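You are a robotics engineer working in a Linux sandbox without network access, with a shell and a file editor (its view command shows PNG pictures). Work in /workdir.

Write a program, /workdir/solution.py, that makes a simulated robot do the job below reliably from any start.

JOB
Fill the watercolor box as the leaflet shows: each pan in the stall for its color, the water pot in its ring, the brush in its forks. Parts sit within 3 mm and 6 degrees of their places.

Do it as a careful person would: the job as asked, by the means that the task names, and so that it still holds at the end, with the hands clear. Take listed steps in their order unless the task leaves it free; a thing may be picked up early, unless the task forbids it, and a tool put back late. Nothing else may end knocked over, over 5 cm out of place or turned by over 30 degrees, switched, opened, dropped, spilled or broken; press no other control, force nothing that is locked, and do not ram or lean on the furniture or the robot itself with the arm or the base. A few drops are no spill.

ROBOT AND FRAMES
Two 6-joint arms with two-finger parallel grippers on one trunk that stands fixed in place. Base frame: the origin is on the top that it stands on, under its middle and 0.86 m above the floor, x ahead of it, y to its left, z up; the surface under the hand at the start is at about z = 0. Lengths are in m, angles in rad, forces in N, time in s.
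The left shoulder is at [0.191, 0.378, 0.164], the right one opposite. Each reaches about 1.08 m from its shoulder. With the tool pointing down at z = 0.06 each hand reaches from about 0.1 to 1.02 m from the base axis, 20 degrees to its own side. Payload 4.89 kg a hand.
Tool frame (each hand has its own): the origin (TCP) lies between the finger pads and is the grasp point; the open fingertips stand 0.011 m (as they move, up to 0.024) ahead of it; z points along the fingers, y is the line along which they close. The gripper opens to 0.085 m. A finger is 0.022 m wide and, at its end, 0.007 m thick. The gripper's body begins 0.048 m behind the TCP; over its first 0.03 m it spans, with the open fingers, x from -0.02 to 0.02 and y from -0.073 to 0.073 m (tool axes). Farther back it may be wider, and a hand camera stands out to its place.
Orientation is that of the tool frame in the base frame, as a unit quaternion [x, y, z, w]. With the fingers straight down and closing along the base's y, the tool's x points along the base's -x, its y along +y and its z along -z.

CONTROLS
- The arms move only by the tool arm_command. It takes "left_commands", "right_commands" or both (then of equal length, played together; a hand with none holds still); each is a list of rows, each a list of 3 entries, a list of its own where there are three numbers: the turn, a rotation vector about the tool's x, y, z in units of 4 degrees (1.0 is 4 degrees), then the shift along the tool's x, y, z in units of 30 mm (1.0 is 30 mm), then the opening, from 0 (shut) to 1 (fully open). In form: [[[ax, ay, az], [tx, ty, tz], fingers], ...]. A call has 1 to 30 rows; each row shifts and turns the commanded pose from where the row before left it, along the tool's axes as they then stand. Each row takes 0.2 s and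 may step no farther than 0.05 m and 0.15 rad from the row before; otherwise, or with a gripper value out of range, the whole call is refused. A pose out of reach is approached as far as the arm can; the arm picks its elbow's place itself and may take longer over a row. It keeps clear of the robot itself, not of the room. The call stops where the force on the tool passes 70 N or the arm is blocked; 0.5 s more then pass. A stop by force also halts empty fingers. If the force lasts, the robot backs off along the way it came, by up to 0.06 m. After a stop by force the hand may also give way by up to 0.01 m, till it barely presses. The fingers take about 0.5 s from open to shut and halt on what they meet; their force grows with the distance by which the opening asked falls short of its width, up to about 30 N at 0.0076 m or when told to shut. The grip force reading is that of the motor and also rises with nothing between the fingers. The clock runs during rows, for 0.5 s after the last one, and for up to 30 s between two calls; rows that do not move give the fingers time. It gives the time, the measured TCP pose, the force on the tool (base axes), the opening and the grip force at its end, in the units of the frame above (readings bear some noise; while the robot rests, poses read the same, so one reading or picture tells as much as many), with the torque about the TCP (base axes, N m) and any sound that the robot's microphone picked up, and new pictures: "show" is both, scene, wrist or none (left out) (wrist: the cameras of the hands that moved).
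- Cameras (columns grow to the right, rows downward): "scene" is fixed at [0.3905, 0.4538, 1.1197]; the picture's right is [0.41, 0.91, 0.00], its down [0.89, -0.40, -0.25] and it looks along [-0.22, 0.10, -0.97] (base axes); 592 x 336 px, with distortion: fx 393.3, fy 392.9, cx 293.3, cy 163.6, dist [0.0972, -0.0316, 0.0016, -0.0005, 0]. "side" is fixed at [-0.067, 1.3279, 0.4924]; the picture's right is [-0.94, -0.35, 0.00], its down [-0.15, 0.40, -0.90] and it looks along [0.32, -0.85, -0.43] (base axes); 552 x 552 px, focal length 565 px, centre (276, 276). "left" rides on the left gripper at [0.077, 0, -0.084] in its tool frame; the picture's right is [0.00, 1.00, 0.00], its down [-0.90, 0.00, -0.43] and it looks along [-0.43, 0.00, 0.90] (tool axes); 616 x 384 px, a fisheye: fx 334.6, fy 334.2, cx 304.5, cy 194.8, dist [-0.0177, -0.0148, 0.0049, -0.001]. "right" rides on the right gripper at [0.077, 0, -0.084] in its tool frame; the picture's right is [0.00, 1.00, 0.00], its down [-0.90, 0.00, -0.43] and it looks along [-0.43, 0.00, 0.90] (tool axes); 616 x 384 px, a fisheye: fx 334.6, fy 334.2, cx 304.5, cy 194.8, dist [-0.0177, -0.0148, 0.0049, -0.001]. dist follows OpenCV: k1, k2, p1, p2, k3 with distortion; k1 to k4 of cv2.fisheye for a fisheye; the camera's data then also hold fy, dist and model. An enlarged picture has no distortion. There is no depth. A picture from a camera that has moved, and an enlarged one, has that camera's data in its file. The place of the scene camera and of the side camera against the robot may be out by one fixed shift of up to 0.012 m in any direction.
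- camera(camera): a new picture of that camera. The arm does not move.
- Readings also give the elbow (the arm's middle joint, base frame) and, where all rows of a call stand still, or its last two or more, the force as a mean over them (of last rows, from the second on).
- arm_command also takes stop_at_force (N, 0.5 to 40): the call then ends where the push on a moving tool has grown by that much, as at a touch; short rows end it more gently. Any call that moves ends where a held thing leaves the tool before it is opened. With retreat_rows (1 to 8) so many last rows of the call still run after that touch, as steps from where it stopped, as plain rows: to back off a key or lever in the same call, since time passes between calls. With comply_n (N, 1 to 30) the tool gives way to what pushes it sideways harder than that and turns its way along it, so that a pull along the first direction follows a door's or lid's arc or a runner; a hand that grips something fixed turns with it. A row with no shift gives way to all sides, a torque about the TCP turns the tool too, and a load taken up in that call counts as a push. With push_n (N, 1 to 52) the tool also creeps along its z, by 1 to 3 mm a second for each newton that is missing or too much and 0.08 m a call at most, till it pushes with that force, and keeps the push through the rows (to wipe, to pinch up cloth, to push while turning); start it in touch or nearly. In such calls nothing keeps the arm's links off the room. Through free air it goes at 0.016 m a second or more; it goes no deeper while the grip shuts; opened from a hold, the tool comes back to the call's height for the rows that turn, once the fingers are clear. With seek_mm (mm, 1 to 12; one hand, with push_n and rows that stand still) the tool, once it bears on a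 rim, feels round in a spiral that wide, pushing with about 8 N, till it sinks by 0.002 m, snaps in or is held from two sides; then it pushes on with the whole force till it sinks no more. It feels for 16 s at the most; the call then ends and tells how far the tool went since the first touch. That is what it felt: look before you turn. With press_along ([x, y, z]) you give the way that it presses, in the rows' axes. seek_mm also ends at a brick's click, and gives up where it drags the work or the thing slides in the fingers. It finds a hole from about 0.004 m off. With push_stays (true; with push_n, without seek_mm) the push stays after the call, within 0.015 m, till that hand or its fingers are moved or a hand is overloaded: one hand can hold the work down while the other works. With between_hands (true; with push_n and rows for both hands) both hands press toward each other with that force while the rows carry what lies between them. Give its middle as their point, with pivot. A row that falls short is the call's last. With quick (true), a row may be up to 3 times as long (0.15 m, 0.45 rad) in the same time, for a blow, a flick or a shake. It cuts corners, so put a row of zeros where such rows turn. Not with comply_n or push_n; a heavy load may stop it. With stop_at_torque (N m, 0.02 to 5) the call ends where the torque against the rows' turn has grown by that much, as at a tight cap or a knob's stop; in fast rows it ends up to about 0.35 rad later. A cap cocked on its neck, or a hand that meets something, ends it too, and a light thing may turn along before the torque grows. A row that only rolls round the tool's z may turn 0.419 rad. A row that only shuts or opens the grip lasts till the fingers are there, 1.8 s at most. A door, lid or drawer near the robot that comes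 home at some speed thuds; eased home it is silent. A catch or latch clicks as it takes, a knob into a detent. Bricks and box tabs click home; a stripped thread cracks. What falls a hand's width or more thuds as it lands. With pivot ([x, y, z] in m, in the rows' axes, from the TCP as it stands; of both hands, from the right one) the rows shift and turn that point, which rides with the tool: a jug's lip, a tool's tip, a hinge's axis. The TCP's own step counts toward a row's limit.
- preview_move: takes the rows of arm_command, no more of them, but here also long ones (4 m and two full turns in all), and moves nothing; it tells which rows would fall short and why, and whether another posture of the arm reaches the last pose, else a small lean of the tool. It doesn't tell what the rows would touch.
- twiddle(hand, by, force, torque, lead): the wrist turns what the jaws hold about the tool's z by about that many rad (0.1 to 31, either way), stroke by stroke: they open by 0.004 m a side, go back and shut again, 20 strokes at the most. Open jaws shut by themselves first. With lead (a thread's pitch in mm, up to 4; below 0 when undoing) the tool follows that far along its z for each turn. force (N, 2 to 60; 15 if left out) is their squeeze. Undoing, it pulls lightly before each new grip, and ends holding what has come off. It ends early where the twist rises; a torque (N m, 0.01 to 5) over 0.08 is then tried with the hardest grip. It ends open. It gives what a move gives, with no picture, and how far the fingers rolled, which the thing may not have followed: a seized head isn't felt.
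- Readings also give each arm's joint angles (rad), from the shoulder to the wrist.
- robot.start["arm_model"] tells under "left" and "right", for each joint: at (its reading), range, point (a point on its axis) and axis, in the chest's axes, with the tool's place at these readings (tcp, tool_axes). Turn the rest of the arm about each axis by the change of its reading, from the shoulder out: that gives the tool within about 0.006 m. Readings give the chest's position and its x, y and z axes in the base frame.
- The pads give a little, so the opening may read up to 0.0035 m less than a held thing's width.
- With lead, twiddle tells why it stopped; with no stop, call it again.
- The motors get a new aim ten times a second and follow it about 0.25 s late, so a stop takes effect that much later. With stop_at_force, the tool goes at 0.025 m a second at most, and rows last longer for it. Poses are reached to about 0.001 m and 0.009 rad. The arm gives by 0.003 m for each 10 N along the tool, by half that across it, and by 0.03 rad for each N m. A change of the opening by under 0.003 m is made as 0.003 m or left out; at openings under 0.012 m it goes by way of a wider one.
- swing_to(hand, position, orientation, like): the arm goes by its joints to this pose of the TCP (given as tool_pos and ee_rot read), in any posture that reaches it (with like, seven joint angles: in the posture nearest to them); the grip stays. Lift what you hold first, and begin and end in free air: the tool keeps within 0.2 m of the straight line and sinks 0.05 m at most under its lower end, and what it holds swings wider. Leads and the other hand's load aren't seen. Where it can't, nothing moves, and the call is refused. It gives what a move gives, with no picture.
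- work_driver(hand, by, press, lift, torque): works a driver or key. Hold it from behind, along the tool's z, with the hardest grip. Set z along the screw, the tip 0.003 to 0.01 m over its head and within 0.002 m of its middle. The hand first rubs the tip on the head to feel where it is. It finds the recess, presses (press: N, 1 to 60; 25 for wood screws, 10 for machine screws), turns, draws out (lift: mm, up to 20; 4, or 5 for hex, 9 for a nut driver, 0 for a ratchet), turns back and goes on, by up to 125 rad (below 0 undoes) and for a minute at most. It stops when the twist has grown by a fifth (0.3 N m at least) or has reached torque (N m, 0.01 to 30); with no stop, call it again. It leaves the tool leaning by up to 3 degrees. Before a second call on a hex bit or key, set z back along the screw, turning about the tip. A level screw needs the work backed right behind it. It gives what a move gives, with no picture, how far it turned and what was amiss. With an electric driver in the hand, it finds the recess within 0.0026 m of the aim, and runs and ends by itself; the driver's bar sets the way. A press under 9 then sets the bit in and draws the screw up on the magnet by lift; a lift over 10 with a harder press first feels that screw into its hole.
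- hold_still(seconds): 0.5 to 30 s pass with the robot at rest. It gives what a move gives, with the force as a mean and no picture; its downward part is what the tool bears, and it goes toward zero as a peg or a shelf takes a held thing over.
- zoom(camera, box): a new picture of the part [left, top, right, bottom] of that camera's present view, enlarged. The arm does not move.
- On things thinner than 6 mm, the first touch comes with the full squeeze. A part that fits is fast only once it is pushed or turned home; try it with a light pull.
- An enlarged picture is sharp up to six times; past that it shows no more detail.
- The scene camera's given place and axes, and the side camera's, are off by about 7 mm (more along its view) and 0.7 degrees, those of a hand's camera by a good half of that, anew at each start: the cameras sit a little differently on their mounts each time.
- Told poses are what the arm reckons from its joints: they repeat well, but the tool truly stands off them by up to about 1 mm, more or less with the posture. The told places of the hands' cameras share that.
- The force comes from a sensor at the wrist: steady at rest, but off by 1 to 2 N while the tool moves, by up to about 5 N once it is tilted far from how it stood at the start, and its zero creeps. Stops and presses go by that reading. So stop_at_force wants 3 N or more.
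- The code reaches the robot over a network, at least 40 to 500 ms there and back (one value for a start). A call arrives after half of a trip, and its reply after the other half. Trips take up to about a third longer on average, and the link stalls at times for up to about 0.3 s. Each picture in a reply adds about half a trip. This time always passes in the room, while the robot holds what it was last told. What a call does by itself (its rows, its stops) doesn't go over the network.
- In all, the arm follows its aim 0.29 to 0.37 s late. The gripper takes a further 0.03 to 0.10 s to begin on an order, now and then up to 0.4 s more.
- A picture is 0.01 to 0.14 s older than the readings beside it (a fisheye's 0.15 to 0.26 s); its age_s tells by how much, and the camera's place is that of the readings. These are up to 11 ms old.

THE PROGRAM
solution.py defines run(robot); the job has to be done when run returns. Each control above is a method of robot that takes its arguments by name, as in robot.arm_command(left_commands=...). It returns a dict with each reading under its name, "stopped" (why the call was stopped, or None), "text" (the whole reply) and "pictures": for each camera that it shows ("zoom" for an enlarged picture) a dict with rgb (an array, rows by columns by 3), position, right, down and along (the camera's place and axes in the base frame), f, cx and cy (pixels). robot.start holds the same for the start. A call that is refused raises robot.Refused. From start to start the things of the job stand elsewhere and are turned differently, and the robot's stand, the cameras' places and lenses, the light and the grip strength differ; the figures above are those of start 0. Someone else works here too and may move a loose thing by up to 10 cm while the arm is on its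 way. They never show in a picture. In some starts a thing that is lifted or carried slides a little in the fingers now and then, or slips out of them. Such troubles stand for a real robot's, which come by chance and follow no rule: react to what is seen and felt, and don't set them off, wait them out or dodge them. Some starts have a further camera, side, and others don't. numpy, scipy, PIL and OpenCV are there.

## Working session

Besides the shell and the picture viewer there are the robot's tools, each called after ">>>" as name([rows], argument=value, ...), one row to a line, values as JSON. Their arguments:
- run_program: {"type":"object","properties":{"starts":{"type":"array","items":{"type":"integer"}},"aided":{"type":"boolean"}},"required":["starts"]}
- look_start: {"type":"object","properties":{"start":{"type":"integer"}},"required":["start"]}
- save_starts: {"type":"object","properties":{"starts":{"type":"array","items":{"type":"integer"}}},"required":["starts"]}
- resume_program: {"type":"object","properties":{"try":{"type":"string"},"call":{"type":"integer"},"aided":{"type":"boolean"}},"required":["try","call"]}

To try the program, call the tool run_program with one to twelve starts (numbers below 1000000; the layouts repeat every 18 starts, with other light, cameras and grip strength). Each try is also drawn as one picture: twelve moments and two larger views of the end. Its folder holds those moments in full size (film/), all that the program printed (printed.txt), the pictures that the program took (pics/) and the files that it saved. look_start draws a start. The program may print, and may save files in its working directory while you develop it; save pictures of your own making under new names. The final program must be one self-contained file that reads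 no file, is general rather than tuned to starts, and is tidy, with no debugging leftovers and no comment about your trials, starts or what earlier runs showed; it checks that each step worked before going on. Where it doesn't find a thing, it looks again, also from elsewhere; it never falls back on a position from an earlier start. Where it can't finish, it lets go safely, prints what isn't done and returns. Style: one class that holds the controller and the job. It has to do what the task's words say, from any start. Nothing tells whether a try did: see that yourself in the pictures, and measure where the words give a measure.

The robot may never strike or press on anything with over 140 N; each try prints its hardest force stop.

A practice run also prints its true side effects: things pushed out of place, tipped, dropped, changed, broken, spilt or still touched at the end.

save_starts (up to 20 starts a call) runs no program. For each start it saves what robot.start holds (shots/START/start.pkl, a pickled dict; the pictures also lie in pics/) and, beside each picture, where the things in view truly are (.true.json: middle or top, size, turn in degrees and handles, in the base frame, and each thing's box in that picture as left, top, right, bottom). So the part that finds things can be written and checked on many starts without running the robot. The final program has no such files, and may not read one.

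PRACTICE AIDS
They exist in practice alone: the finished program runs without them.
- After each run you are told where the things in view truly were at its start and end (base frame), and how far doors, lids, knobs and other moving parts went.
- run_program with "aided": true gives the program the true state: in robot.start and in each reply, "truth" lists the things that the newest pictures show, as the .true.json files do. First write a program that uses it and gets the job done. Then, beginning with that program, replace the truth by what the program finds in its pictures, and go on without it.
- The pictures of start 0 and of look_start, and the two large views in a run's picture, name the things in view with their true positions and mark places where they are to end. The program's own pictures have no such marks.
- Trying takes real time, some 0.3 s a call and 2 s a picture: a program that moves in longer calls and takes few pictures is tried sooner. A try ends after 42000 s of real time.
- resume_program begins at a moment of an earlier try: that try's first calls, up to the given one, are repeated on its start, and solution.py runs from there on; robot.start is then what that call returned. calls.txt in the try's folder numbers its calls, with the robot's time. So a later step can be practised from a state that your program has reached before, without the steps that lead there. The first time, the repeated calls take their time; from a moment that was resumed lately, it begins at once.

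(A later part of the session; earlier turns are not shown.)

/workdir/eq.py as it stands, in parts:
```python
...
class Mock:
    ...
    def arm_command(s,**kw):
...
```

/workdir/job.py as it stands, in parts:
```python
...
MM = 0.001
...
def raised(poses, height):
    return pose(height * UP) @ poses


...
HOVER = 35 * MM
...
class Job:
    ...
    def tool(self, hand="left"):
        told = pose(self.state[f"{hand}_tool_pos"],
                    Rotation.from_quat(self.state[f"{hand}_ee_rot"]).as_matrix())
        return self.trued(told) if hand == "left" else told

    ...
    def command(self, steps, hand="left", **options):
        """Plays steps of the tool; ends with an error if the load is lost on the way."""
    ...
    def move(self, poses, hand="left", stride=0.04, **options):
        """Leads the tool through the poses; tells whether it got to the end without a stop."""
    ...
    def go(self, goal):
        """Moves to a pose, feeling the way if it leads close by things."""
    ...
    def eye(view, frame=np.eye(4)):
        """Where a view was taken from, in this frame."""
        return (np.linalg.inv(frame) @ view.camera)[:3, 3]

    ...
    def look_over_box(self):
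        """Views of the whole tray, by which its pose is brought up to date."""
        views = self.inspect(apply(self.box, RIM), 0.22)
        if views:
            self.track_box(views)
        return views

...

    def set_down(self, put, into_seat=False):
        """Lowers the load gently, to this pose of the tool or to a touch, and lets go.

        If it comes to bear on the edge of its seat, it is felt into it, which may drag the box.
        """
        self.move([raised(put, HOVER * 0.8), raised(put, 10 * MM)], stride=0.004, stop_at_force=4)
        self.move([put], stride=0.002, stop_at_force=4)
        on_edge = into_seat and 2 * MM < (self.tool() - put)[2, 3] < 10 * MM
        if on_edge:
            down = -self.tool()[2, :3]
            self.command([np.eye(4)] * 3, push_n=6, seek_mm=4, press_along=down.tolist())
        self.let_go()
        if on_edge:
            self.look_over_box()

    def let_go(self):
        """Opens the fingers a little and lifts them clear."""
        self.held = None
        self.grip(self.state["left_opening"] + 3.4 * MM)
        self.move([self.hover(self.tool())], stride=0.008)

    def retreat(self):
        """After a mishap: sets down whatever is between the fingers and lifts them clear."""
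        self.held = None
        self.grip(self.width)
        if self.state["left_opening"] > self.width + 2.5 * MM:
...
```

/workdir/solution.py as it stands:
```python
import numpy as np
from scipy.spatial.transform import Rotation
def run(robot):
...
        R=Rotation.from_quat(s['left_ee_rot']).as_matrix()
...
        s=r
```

>>> resume_program(try="023_start263", call=98)

```text
start 263: the program ran to its end; ended at 318 s after 4 calls; force stops 0; side effects: wb pan3 is still touched; picture: runs/024_start263/film.png
truly, at the start (base frame, m): paint pan middle [0.41, 0.311, 0.013], turned -130.0 degrees; paint pan middle [0.18, 0.677, 0.016], turned -89.0 degrees; paint pan middle [0.259, 0.222, 0.016], turned 24.0 degrees; paint pan middle [0.269, 0.767, 0.016], turned -133.0 degrees; paint pan middle [0.186, 0.787, 0.016], turned 76.0 degrees; paint pan middle [0.3, 0.288, 0.016], turned 111.0 degrees; paint pan middle [0.334, 0.796, 0.016], turned 73.0 degrees; paint pan middle [0.154, 0.222, 0.014], turned 27.0 degrees; paint pan middle [0.313, 0.677, 0.016], turned -32.0 degrees; paint pan middle [0.26, 0.37, 0.016], turned 131.0 degrees; water pot middle [0.388, 0.705, 0.025], turned 25.0 degrees; pocket brush middle [0.356, 0.308, 0.013], turned -90.0 degrees; airbrush colour cup middle [0.38, 0.91, 0.016], turned 90.0 degrees; airbrush colour cup middle [0.38, 0.97, 0.016], turned 90.0 degrees; ultrasonic run key middle [0.471, 0.858, 0.03], slid to -0.0 (shut 0.0, open 0.004); yellow t-shirt middle [0.242, 0.97, 0.032], its own corners (two of the hem, then the upper outer ends) [[0.186, 0.932, 0.001], [0.226, 0.953, 0.001], [0.322, 0.922, 0.005], [0.203, 1.061, 0.001]], the middle of its top edge [0.318, 1.017, 0.009], 23%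 lying open
truly, at the end (base frame, m): paint pan middle [0.41, 0.311, 0.013], turned -130.0 degrees; paint pan middle [0.261, 0.576, 0.02], turned -90.0 degrees; paint pan middle [0.259, 0.222, 0.016], turned 24.0 degrees; paint pan middle [0.261, 0.52, 0.02], turned -90.0 degrees; paint pan middle [0.262, 0.493, 0.02], turned -90.0 degrees; paint pan middle [0.3, 0.288, 0.016], turned 111.0 degrees; paint pan middle [0.334, 0.796, 0.016], turned 73.0 degrees; paint pan middle [0.154, 0.222, 0.014], turned 27.0 degrees; paint pan middle [0.313, 0.677, 0.016], turned -32.0 degrees; paint pan middle [0.26, 0.37, 0.016], turned 130.0 degrees; water pot middle [0.388, 0.705, 0.025], turned 25.0 degrees; pocket brush middle [0.356, 0.308, 0.013], turned -90.0 degrees; watercolor box middle [0.279, 0.521, 0.02], turned -90.0 degrees; watercolor parts board middle [0.28, 0.52, 0.006], turned -90.0 degrees; watercolor leaflet middle [0.588, 0.512, 0.133], turned -93.0 degrees; brush spinner crank middle [0.548, -0.4, 0.046], turned to 0.0 degrees (shut 0.0, open 360.0)
truly, parts that move: ultrasonic run key slides from 0 (shut) to 4 (open) mm: -0 at the start, -0 to -0 on the way, -0 at the end; brush spinner crank turns from 0 (shut) to 360 (open) degrees: 0 at the start, 0 to 0 on the way, 0 at the end
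time_s: 309.2
left_tool_pos: [0.2632, 0.5237, 0.0484]
left_ee_rot: [-0.7, 0.702, -0.092, -0.092]
left_force: [0.5, 0.3, -0.4]
left_moment: [-0.04, 0.07, -0.01]
left_opening: 0.036
left_grasp_force: 36.3
left_joint angles: [-1.222, -0.435, 0.0, 2.674, 1.993, 1.482, 0.335]
left_elbow: [0.0052, 0.2498, 0.55]
right_tool_pos: [0.3791, -0.2998, 0.3439]
right_ee_rot: [0.0, 1.0, 0.0, 0.0]
right_force: [-0.4, -0.1, 0.3]
right_moment: [0.03, -0.07, 0.02]
right_opening: 0.0852
right_grasp_force: 0.0
right_joint angles: [-0.044, -0.429, 0.0, 1.909, 1.48, 1.571, -0.044]
right_elbow: [-0.116, -0.405, 0.5499]
left joints allow a turn about the tool's z of: [3.316, -2.618]
chest position: [-0.0001, 0.0001, 0.164]
chest axes: [[1.0, 0.0, 0.0], [0.0, 1.0, 0.0], [0.0, 0.0, 1.0]]
stopped in row 7 (left hand): the force on the tool changed by as much as was asked; the commanded pose now lies on the row's line, as far along as the tool got
time_s: 317.4
left_tool_pos: [0.2604, 0.5237, 0.0452]
left_ee_rot: [-0.7, 0.703, -0.093, -0.088]
left_force: [0.0, 1.2, -0.1]
left_mean force: [-0.98, 0.22, 4.93]
left_moment: [-0.09, -0.12, 0.03]
left_opening: 0.036
left_grasp_force: 36.1
left_joint angles: [-1.237, -0.443, 0.0, 2.688, 2.005, 1.482, 0.318]
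left_elbow: [0.007, 0.2458, 0.5481]
right_tool_pos: [0.3791, -0.2998, 0.3439]
right_ee_rot: [0.0, 1.0, 0.0, 0.0]
right_force: [-0.7, 0.0, 0.5]
right_mean force: [-0.43, -0.01, 0.46]
right_moment: [0.01, -0.11, 0.02]
right_opening: 0.0852
right_grasp_force: 0.1
right_joint angles: [-0.044, -0.429, 0.0, 1.909, 1.48, 1.571, -0.044]
right_elbow: [-0.116, -0.405, 0.5499]
left joints allow a turn about the tool's z of: [3.316, -2.618]
the left tool went since the first touch: [-0.0026, 0.0001, 0.0003]
chest position: [-0.0001, 0.0001, 0.164]
chest axes: [[1.0, 0.0, 0.0], [0.0, 1.0, 0.0], [0.0, 0.0, 1.0]]
stopped in row 3 (left hand): it sank and bears again, or is held from two sides; the commanded pose is now the measured one
moved [-2.8  0.  -3.2]
```

>>> resume_program(try="023_start261", call=113)

```text
start 261: the program ran to its end; ended at 283 s after 4 calls; force stops 0; side effects: wb pan2 is still touched; picture: runs/025_start261/film.png
truly, at the start (base frame, m): paint pan middle [0.405, 0.377, 0.015], turned 121.0 degrees; paint pan middle [0.279, 0.782, 0.016], turned -89.0 degrees; paint pan middle [0.143, 0.227, 0.008], turned -167.0 degrees; paint pan middle [0.302, 0.669, 0.016], turned -129.0 degrees; paint pan middle [0.197, 0.729, 0.016], turned 26.0 degrees; paint pan middle [0.258, 0.271, 0.016], turned 22.0 degrees; paint pan middle [0.13, 0.722, 0.008], turned -54.0 degrees; paint pan middle [0.344, 0.199, 0.013], turned -146.0 degrees; paint pan middle [0.264, 0.841, 0.013], turned 33.0 degrees; paint pan middle [0.184, 0.323, 0.016], turned -37.0 degrees; water pot middle [0.388, 0.775, 0.025], turned -137.0 degrees; pocket brush middle [0.356, 0.308, 0.013], turned -90.0 degrees; airbrush colour cup middle [0.38, 0.91,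 0.016], turned 90.0 degrees; airbrush colour cup middle [0.38, 0.97, 0.016], turned 90.0 degrees; yellow t-shirt middle [0.242, 0.97, 0.032], its own corners (two of the hem, then the upper outer ends) [[0.186, 0.932, 0.001], [0.226, 0.953, 0.001], [0.322, 0.922, 0.005], [0.203, 1.061, 0.001]], the middle of its top edge [0.318, 1.017, 0.009], 23% lying open; ultrasonic run key middle [0.471, 0.858, 0.03], slid to -0.0 (shut 0.0, open 0.004)
truly, at the end (base frame, m): paint pan middle [0.405, 0.377, 0.015], turned 121.0 degrees; paint pan middle [0.262, 0.576, 0.02], turned -90.0 degrees; paint pan middle [0.263, 0.548, 0.02], turned -89.0 degrees; paint pan middle [0.263, 0.52, 0.02], turned -90.0 degrees; paint pan middle [0.262, 0.491, 0.02], turned -90.0 degrees; paint pan middle [0.258, 0.271, 0.016], turned 22.0 degrees; paint pan middle [0.13, 0.722, 0.008], turned -54.0 degrees; paint pan middle [0.344, 0.199, 0.013], turned -146.0 degrees; paint pan middle [0.264, 0.841, 0.013], turned 33.0 degrees; paint pan middle [0.184, 0.323, 0.016], turned -37.0 degrees; water pot middle [0.388, 0.775, 0.025], turned -137.0 degrees; pocket brush middle [0.356, 0.308, 0.013], turned -90.0 degrees; watercolor box middle [0.281, 0.52, 0.02], turned -90.0 degrees; watercolor parts board middle [0.28, 0.52, 0.006], turned -90.0 degrees; watercolor leaflet middle [0.574, 0.58, 0.133], turned -98.0 degrees; brush spinner crank middle [0.548, -0.4, 0.046], turned to 0.0 degrees (shut 0.0, open 360.0)
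truly, parts that move: ultrasonic run key slides from 0 (shut) to 4 (open) mm: -0 at the start, -0 to -0 on the way, -0 at the end; brush spinner crank turns from 0 (shut) to 360 (open) degrees: 0 at the start, 0 to 0 on the way, 0 at the end
time_s: 277.1
left_tool_pos: [0.2618, 0.5532, 0.0462]
left_ee_rot: [0.696, 0.697, -0.122, 0.124]
left_force: [1.0, -0.7, -0.1]
left_moment: [0.08, 0.15, -0.05]
left_opening: 0.036
left_grasp_force: 23.0
left_joint angles: [-1.292, -0.286, 0.0, 2.601, 1.977, 1.475, -2.876]
left_elbow: [0.0339, 0.3029, 0.5719]
right_tool_pos: [0.3805, -0.2999, 0.3438]
right_ee_rot: [0.0, 1.0, 0.0, 0.0]
right_force: [0.1, -0.8, 0.6]
right_moment: [0.14, 0.0, 0.01]
right_opening: 0.0853
right_grasp_force: 0.0
right_joint angles: [-0.044, -0.426, 0.0, 1.908, 1.482, 1.571, -0.044]
right_elbow: [-0.1149, -0.405, 0.5509]
left joints allow a turn about the tool's z of: [0.175, -5.934]
chest position: [-0.0001, 0.0001, 0.164]
chest axes: [[1.0, 0.0, 0.0], [0.0, 1.0, 0.0], [0.0, 0.0, 1.0]]
stopped in row 6 (left hand): the force on the tool changed by as much as was asked; the commanded pose now lies on the row's line, as far along as the tool got
time_s: 282.9
left_tool_pos: [0.2636, 0.5534, 0.0431]
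left_ee_rot: [0.694, 0.699, -0.125, 0.118]
left_force: [0.1, -0.6, 0.2]
left_mean force: [1.12, -1.87, 4.89]
left_moment: [0.1, 0.19, -0.09]
left_opening: 0.036
left_grasp_force: 23.7
left_joint angles: [-1.276, -0.269, 0.0, 2.601, 1.998, 1.48, -2.857]
left_elbow: [0.034, 0.3099, 0.574]
right_tool_pos: [0.3805, -0.2999, 0.3438]
right_ee_rot: [0.0, 1.0, 0.0, 0.0]
right_force: [0.0, -0.9, 0.4]
right_mean force: [0.01, -0.67, 0.58]
right_moment: [0.15, 0.0, 0.0]
right_opening: 0.0853
right_grasp_force: 0.1
right_joint angles: [-0.044, -0.426, 0.0, 1.908, 1.482, 1.571, -0.044]
right_elbow: [-0.1149, -0.405, 0.5509]
left joints allow a turn about the tool's z of: [0.175, -5.76]
the left tool went since the first touch: [0.0017, 0.0002, 0.0001]
chest position: [-0.0001, 0.0001, 0.164]
chest axes: [[1.0, -0.0001, 0.0], [0.0001, 1.0, 0.0], [0.0, 0.0, 1.0]]
stopped in row 3 (left hand): it sank and bears again, or is held from two sides; the commanded pose is now the measured one
moved [ 1.8  0.2 -3.1]
```

```bash
cd /workdir && cp job_v9.py solution.py && md5sum solution.py job_v9.py && ls -dt runs/* | head -3
```

```text
04a3038dd95e813eed1832769efecd7f  solution.py
04a3038dd95e813eed1832769efecd7f  job_v9.py
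runs/025_start261
runs/024_start263
runs/023_start265
```

```bash
cd /workdir && cat > t_push.py <<'E'
import numpy as np
from scipy.spatial.transform import Rotation
def run(robot):
    s=robot.start; print(s['stopped'])
    op=(38 if s['left_opening']>.0368 else round(s['left_opening']*1000/12)*12)
    rows=[[[0,0,0],[0,0,0],(op-8)/85]]*3
    for opt in ({},{'seek_mm':4}):
        R=Rotation.from_quat(s['left_ee_rot']).as_matrix()
        r=robot.arm_command(left_commands=rows,push_n=6,press_along=(-R[2]).tolist(),**opt)
        print(opt,'moved',np.round((np.array(r['left_tool_pos'])-s['left_tool_pos'])*1000,1),'%.1fs'%(r['time_s']-s['time_s']),r['left_force'],r.get('left_mean force'),r['stopped'])
        s=r
E
cp t_push.py solution.py
```

```text
(no output)
```

>>> resume_program(try="023_start263", call=98)

```text
start 263: the program ran to its end; ended at 329 s after 2 calls; force stops 0; side effects: wb pan3 is still touched; picture: runs/026_start263/film.png
truly, at the start (base frame, m): paint pan middle [0.41, 0.311, 0.013], turned -130.0 degrees; paint pan middle [0.18, 0.677, 0.016], turned -89.0 degrees; paint pan middle [0.259, 0.222, 0.016], turned 24.0 degrees; paint pan middle [0.269, 0.767, 0.016], turned -133.0 degrees; paint pan middle [0.186, 0.787, 0.016], turned 76.0 degrees; paint pan middle [0.3, 0.288, 0.016], turned 111.0 degrees; paint pan middle [0.334, 0.796, 0.016], turned 73.0 degrees; paint pan middle [0.154, 0.222, 0.014], turned 27.0 degrees; paint pan middle [0.313, 0.677, 0.016], turned -32.0 degrees; paint pan middle [0.26, 0.37, 0.016], turned 131.0 degrees; water pot middle [0.388, 0.705, 0.025], turned 25.0 degrees; pocket brush middle [0.356, 0.308, 0.013], turned -90.0 degrees; airbrush colour cup middle [0.38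, 0.91, 0.016], turned 90.0 degrees; airbrush colour cup middle [0.38, 0.97, 0.016], turned 90.0 degrees; ultrasonic run key middle [0.471, 0.858, 0.03], slid to -0.0 (shut 0.0, open 0.004); yellow t-shirt middle [0.242, 0.97, 0.032], its own corners (two of the hem, then the upper outer ends) [[0.186, 0.932, 0.001], [0.226, 0.953, 0.001], [0.322, 0.922, 0.005], [0.203, 1.061, 0.001]], the middle of its top edge [0.318, 1.017, 0.009], 23% lying open
truly, at the end (base frame, m): paint pan middle [0.411, 0.311, 0.013], turned -130.0 degrees; paint pan middle [0.261, 0.574, 0.02], turned -90.0 degrees; paint pan middle [0.259, 0.221, 0.016], turned 24.0 degrees; paint pan middle [0.26, 0.518, 0.021], turned -90.0 degrees; paint pan middle [0.261, 0.491, 0.02], turned -90.0 degrees; paint pan middle [0.3, 0.287, 0.016], turned 111.0 degrees; paint pan middle [0.333, 0.795, 0.016], turned 73.0 degrees; paint pan middle [0.145, 0.22, 0.012], turned 7.0 degrees; paint pan middle [0.313, 0.676, 0.016], turned -32.0 degrees; paint pan middle [0.26, 0.369, 0.016], turned 131.0 degrees; water pot middle [0.387, 0.704, 0.025], turned 25.0 degrees; pocket brush middle [0.356, 0.307, 0.013], turned -90.0 degrees; watercolor box middle [0.279, 0.519, 0.02], turned -90.0 degrees; watercolor parts board middle [0.28, 0.519, 0.006], turned -90.0 degrees; watercolor leaflet middle [0.588, 0.512, 0.133], turned -93.0 degrees; brush spinner crank middle [0.548, -0.4, 0.046], turned to 0.0 degrees (shut 0.0, open 360.0)
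truly, parts that move: ultrasonic run key slides from 0 (shut) to 4 (open) mm: -0 at the start, -0 to -0 on the way, -0 at the end; brush spinner crank turns from 0 (shut) to 360 (open) degrees: 0 at the start, 0 to 0 on the way, 0 at the end
stopped in row 7 (left hand): the force on the tool changed by as much as was asked; the commanded pose now lies on the row's line, as far along as the tool got
{} moved [ 0.2 -0.1 -3.6] 1.8s [-0.7, -0.6, 7.6] [-0.27, 0.17, 3.14] None
{'seek_mm': 4} moved [-4.  -2.3  0.9] 17.3s [11.5, 1.3, 4.5] [0.29, 0.35, 5.17] None
```

>>> resume_program(try="023_start261", call=113)

```text
start 261: the program ran to its end; ended at 283 s after 2 calls; force stops 0; side effects: wb pan2 is still touched; picture: runs/027_start261/film.png
truly, at the start (base frame, m): paint pan middle [0.405, 0.377, 0.015], turned 121.0 degrees; paint pan middle [0.279, 0.782, 0.016], turned -89.0 degrees; paint pan middle [0.143, 0.227, 0.008], turned -167.0 degrees; paint pan middle [0.302, 0.669, 0.016], turned -129.0 degrees; paint pan middle [0.197, 0.729, 0.016], turned 26.0 degrees; paint pan middle [0.258, 0.271, 0.016], turned 22.0 degrees; paint pan middle [0.13, 0.722, 0.008], turned -54.0 degrees; paint pan middle [0.344, 0.199, 0.013], turned -146.0 degrees; paint pan middle [0.264, 0.841, 0.013], turned 33.0 degrees; paint pan middle [0.184, 0.323, 0.016], turned -37.0 degrees; water pot middle [0.388, 0.775, 0.025], turned -137.0 degrees; pocket brush middle [0.356, 0.308, 0.013], turned -90.0 degrees; airbrush colour cup middle [0.38, 0.91, 0.016], turned 90.0 degrees; airbrush colour cup middle [0.38, 0.97, 0.016], turned 90.0 degrees; yellow t-shirt middle [0.242, 0.97, 0.032], its own corners (two of the hem, then the upper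 outer ends) [[0.186, 0.932, 0.001], [0.226, 0.953, 0.001], [0.322, 0.922, 0.005], [0.203, 1.061, 0.001]], the middle of its top edge [0.318, 1.017, 0.009], 23% lying open; ultrasonic run key middle [0.471, 0.858, 0.03], slid to -0.0 (shut 0.0, open 0.004)
truly, at the end (base frame, m): paint pan middle [0.405, 0.377, 0.015], turned 121.0 degrees; paint pan middle [0.262, 0.575, 0.02], turned -90.0 degrees; paint pan middle [0.263, 0.547, 0.02], turned -90.0 degrees; paint pan middle [0.263, 0.52, 0.02], turned -90.0 degrees; paint pan middle [0.262, 0.491, 0.02], turned -90.0 degrees; paint pan middle [0.258, 0.271, 0.016], turned 22.0 degrees; paint pan middle [0.13, 0.722, 0.008], turned -54.0 degrees; paint pan middle [0.344, 0.199, 0.013], turned -146.0 degrees; paint pan middle [0.264, 0.841, 0.013], turned 33.0 degrees; paint pan middle [0.184, 0.323, 0.016], turned -37.0 degrees; water pot middle [0.388, 0.775, 0.025], turned -137.0 degrees; pocket brush middle [0.356, 0.308, 0.013], turned -90.0 degrees; watercolor box middle [0.281, 0.519, 0.02], turned -90.0 degrees; watercolor parts board middle [0.28, 0.52, 0.006], turned -90.0 degrees; watercolor leaflet middle [0.574, 0.58, 0.133], turned -98.0 degrees; brush spinner crank middle [0.548, -0.4, 0.046], turned to 0.0 degrees (shut 0.0, open 360.0)
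truly, parts that move: ultrasonic run key slides from 0 (shut) to 4 (open) mm: -0 at the start, -0 to -0 on the way, -0 at the end; brush spinner crank turns from 0 (shut) to 360 (open) degrees: 0 at the start, 0 to 0 on the way, 0 at the end
stopped in row 6 (left hand): the force on the tool changed by as much as was asked; the commanded pose now lies on the row's line, as far along as the tool got
{} moved [ 0.   0.3 -3.1] 1.4s [1.1, -1.6, 3.1] [0.98, -1.02, 1.02] None
{'seek_mm': 4} moved [ 1.9 -0.3  0.1] 4.4s [-0.5, -0.5, 0.5] [0.77, -1.46, 5.53] stopped in row 3 (left hand): it sank and bears again, or is held from two sides; the commanded pose is now the measured one
```

>>> resume_program(try="023_start262", call=69)

```text
start 262: the program ran to its end; ended at 231 s after 2 calls; force stops 0; side effects: wb tin is still touched; wb pan1 is still touched; picture: runs/028_start262/film.png
truly, at the start (base frame, m): paint pan middle [0.398, 0.341, 0.016], turned -139.0 degrees; paint pan middle [0.383, 0.707, 0.016], turned 5.0 degrees; paint pan middle [0.195, 0.378, 0.016], turned -44.0 degrees; paint pan middle [0.303, 0.672, 0.016], turned -25.0 degrees; paint pan middle [0.269, 0.78, 0.016], turned -149.0 degrees; paint pan middle [0.259, 0.269, 0.016], turned 175.0 degrees; paint pan middle [0.191, 0.757, 0.016], turned -39.0 degrees; paint pan middle [0.163, 0.212, 0.016], turned -35.0 degrees; paint pan middle [0.337, 0.794, 0.016], turned 95.0 degrees; paint pan middle [0.317, 0.283, 0.016], turned -33.0 degrees; water pot middle [0.394, 0.807, 0.025], turned -84.0 degrees; pocket brush middle [0.356, 0.308, 0.013], turned -90.0 degrees; glass mulling slab middle [0.52, -0.05, 0.005], turned -90.0 degrees; glass muller middle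 [0.33, -0.05, 0.05], turned 90.0 degrees; rinsing jar middle [0.49, 0.23, 0.05], turned 90.0 degrees; ink bottle middle [0.762, 0.113, 0.321], turned -71.0 degrees
truly, at the end (base frame, m): paint pan middle [0.398, 0.341, 0.016], turned -139.0 degrees; paint pan middle [0.263, 0.575, 0.024], turned 91.0 degrees; paint pan middle [0.195, 0.378, 0.016], turned -44.0 degrees; paint pan middle [0.303, 0.672, 0.016], turned -25.0 degrees; paint pan middle [0.261, 0.491, 0.02], turned 90.0 degrees; paint pan middle [0.259, 0.269, 0.016], turned 175.0 degrees; paint pan middle [0.191, 0.757, 0.016], turned -39.0 degrees; paint pan middle [0.163, 0.212, 0.016], turned -35.0 degrees; paint pan middle [0.337, 0.794, 0.016], turned 95.0 degrees; paint pan middle [0.317, 0.283, 0.016], turned -33.0 degrees; water pot middle [0.394, 0.807, 0.025], turned -84.0 degrees; pocket brush middle [0.356, 0.308, 0.013], turned -90.0 degrees; watercolor box middle [0.279, 0.52, 0.02], turned -90.0 degrees; watercolor parts board middle [0.28, 0.52, 0.006], turned -90.0 degrees; painting bench top left drawer middle [0.277, 0.68, -0.13], slid to 0.0 (shut 0.0, open 0.601); watercolor leaflet middle [0.562, 0.57, 0.133], turned -86.0 degrees
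truly, parts that move: brush spinner crank turns from 0 (shut) to 360 (open) degrees: 0 at the start, 0 to 0 on the way, 0 at the end; ultrasonic run key slides from 0 (shut) to 4 (open) mm: -0 at the start, -0 to -0 on the way, -0 at the end; painting bench top left drawer slides from 0 (shut) to 601 (open) mm: 0 at the start, 0 to 0 on the way, 0 at the end
stopped in row 3 (left hand): the force on the tool changed by as much as was asked; the commanded pose now lies on the row's line, as far along as the tool got
{} moved [ 0.1  0.3 -0.7] 1.6s [1.0, -0.7, 4.8] [0.8, -0.56, 3.9] None
{'seek_mm': 4} moved [ 1.3 -1.3 -5.4] 4.3s [0.4, 0.0, 1.3] [2.11, -0.14, 4.9] stopped in row 3 (left hand): it sank and bears again, or is held from two sides; the commanded pose is now the measured one
```

>>> resume_program(try="022_start250", call=107)

```text
start 250: the program ran to its end; ended at 313 s after 2 calls; force stops 0; side effects: wb pan3 is still touched; picture: runs/029_start250/film.png
truly, at the start (base frame, m): paint pan middle [0.303, 0.235, 0.016], turned 79.0 degrees; paint pan middle [0.349, 0.789, 0.016], turned -115.0 degrees; paint pan middle [0.15, 0.312, 0.013], turned 149.0 degrees; paint pan middle [0.412, 0.657, 0.013], turned 77.0 degrees; paint pan middle [0.257, 0.67, 0.016], turned 147.0 degrees; paint pan middle [0.412, 0.247, 0.013], turned -80.0 degrees; paint pan middle [0.146, 0.835, 0.012], turned -61.0 degrees; paint pan middle [0.285, 0.376, 0.016], turned 111.0 degrees; paint pan middle [0.276, 0.803, 0.016], turned 99.0 degrees; paint pan middle [0.252, 0.194, 0.012], turned 8.0 degrees; water pot middle [0.337, 0.711, 0.025], turned 106.0 degrees; pocket brush middle [0.356, 0.308, 0.013], turned -90.0 degrees; yellow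 t-shirt middle [0.242, 0.97, 0.032], its own corners (two of the hem, then the upper outer ends) [[0.186, 0.932, 0.001], [0.226, 0.953, 0.001], [0.322, 0.922, 0.005], [0.203, 1.061, 0.001]], the middle of its top edge [0.318, 1.017, 0.009], 23% lying open; airbrush colour cup middle [0.38, 0.91, 0.016], turned 90.0 degrees; glass muller middle [0.33, -0.05, 0.05], turned 90.0 degrees; airbrush colour cup middle [0.38, 0.97, 0.016], turned 90.0 degrees
truly, at the end (base frame, m): paint pan middle [0.303, 0.234, 0.016], turned 80.0 degrees; paint pan middle [0.26, 0.573, 0.02], turned -90.0 degrees; paint pan middle [0.149, 0.31, 0.013], turned 149.0 degrees; paint pan middle [0.26, 0.517, 0.021], turned -89.0 degrees; paint pan middle [0.26, 0.49, 0.02], turned 90.0 degrees; paint pan middle [0.412, 0.246, 0.013], turned -80.0 degrees; paint pan middle [0.146, 0.835, 0.012], turned -62.0 degrees; paint pan middle [0.284, 0.375, 0.016], turned 112.0 degrees; paint pan middle [0.274, 0.801, 0.016], turned 99.0 degrees; paint pan middle [0.252, 0.193, 0.012], turned 6.0 degrees; water pot middle [0.335, 0.71, 0.025], turned 106.0 degrees; pocket brush middle [0.356, 0.307, 0.013], turned -90.0 degrees; watercolor box middle [0.278, 0.518, 0.02], turned -90.0 degrees; watercolor parts board middle [0.278, 0.518, 0.006], turned -90.0 degrees; watercolor leaflet middle [0.569, 0.523, 0.133], turned -84.0 degrees; painting bench top right drawer middle [0.277, 0.22, -0.13], slid to 0.0 (shut 0.0, open 0.601)
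truly, parts that move: brush spinner crank turns from 0 (shut) to 360 (open) degrees: 0 at the start, 0 to 0 on the way, 0 at the end; ultrasonic run key slides from 0 (shut) to 4 (open) mm: -0 at the start, -0 to -0 on the way, -0 at the end; painting bench top right drawer slides from 0 (shut) to 601 (open) mm: 0 at the start, 0 to 0 on the way, 0 at the end
stopped in row 6 (left hand): the force on the tool changed by as much as was asked; the commanded pose now lies on the row's line, as far along as the tool got
{} moved [ 0.   0.  -3.2] 1.4s [-0.3, -2.2, 6.7] [-0.18, -1.13, 3.23] None
{'seek_mm': 4} moved [-0.8 -3.3  0.6] 17.0s [-0.1, 5.0, 5.9] [-0.1, -0.3, 4.72] None
```

```bash
cd /workdir && cp job_v9.py solution.py && md5sum solution.py job_v9.py
```

```text
04a3038dd95e813eed1832769efecd7f  solution.py
04a3038dd95e813eed1832769efecd7f  job_v9.py
```

```bash
cd /workdir && python - <<'E'
s=open('job.py').read()
a=s.index('    def set_down(self, put, into_seat=False):'); b=s.index('    def let_go(self):')
s=s[:a]+'''    def set_down(self, put, into_seat=False):
        """Lowers the load gently, to this pose of the tool or to a touch, and lets go.

        If it stops short of its seat, it gets a light press. If it then still bears on the edge,
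        it is felt in, which may drag the box.
        """
        def stands_high():
            return into_seat and 2 * MM < (self.tool() - put)[2, 3] < 10 * MM

        def press(**options):
            down = -self.tool()[2, :3]
            self.command([np.eye(4)] * 3, push_n=6, press_along=down.tolist(), **options)

        self.move([raised(put, HOVER * 0.8), raised(put, 10 * MM)], stride=0.004, stop_at_force=4)
        self.move([put], stride=0.002, stop_at_force=4)
        if stands_high():
            press()
        on_edge = stands_high()
        if on_edge:
            press(seek_mm=4)
        self.let_go()
        if on_edge:
            self.look_over_box()

'''+s[b:]
open('job.py','w').write(s)
E
python -c "import ast;ast.parse(open('job.py').read())" && awk 'length>100' job.py && diff job_v9.py job.py; cp job.py job_v10.py && cp job.py solution.py && md5sum job.py solution.py
```

```text
1429c1429,1430
<         If it comes to bear on the edge of its seat, it is felt into it, which may drag the box.
---
>         If it stops short of its seat, it gets a light press. If it then still bears on the edge,
>         it is felt in, which may drag the box.
1430a1432,1438
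>         def stands_high():
>             return into_seat and 2 * MM < (self.tool() - put)[2, 3] < 10 * MM
> 
>         def press(**options):
>             down = -self.tool()[2, :3]
>             self.command([np.eye(4)] * 3, push_n=6, press_along=down.tolist(), **options)
> 
1433c1441,1443
<         on_edge = into_seat and 2 * MM < (self.tool() - put)[2, 3] < 10 * MM
---
>         if stands_high():
>             press()
>         on_edge = stands_high()
1435,1436c1445
<             down = -self.tool()[2, :3]
<             self.command([np.eye(4)] * 3, push_n=6, seek_mm=4, press_along=down.tolist())
---
>             press(seek_mm=4)
444795d797c9841cd9c26b1726fe2bd6  job.py
444795d797c9841cd9c26b1726fe2bd6  solution.py
```

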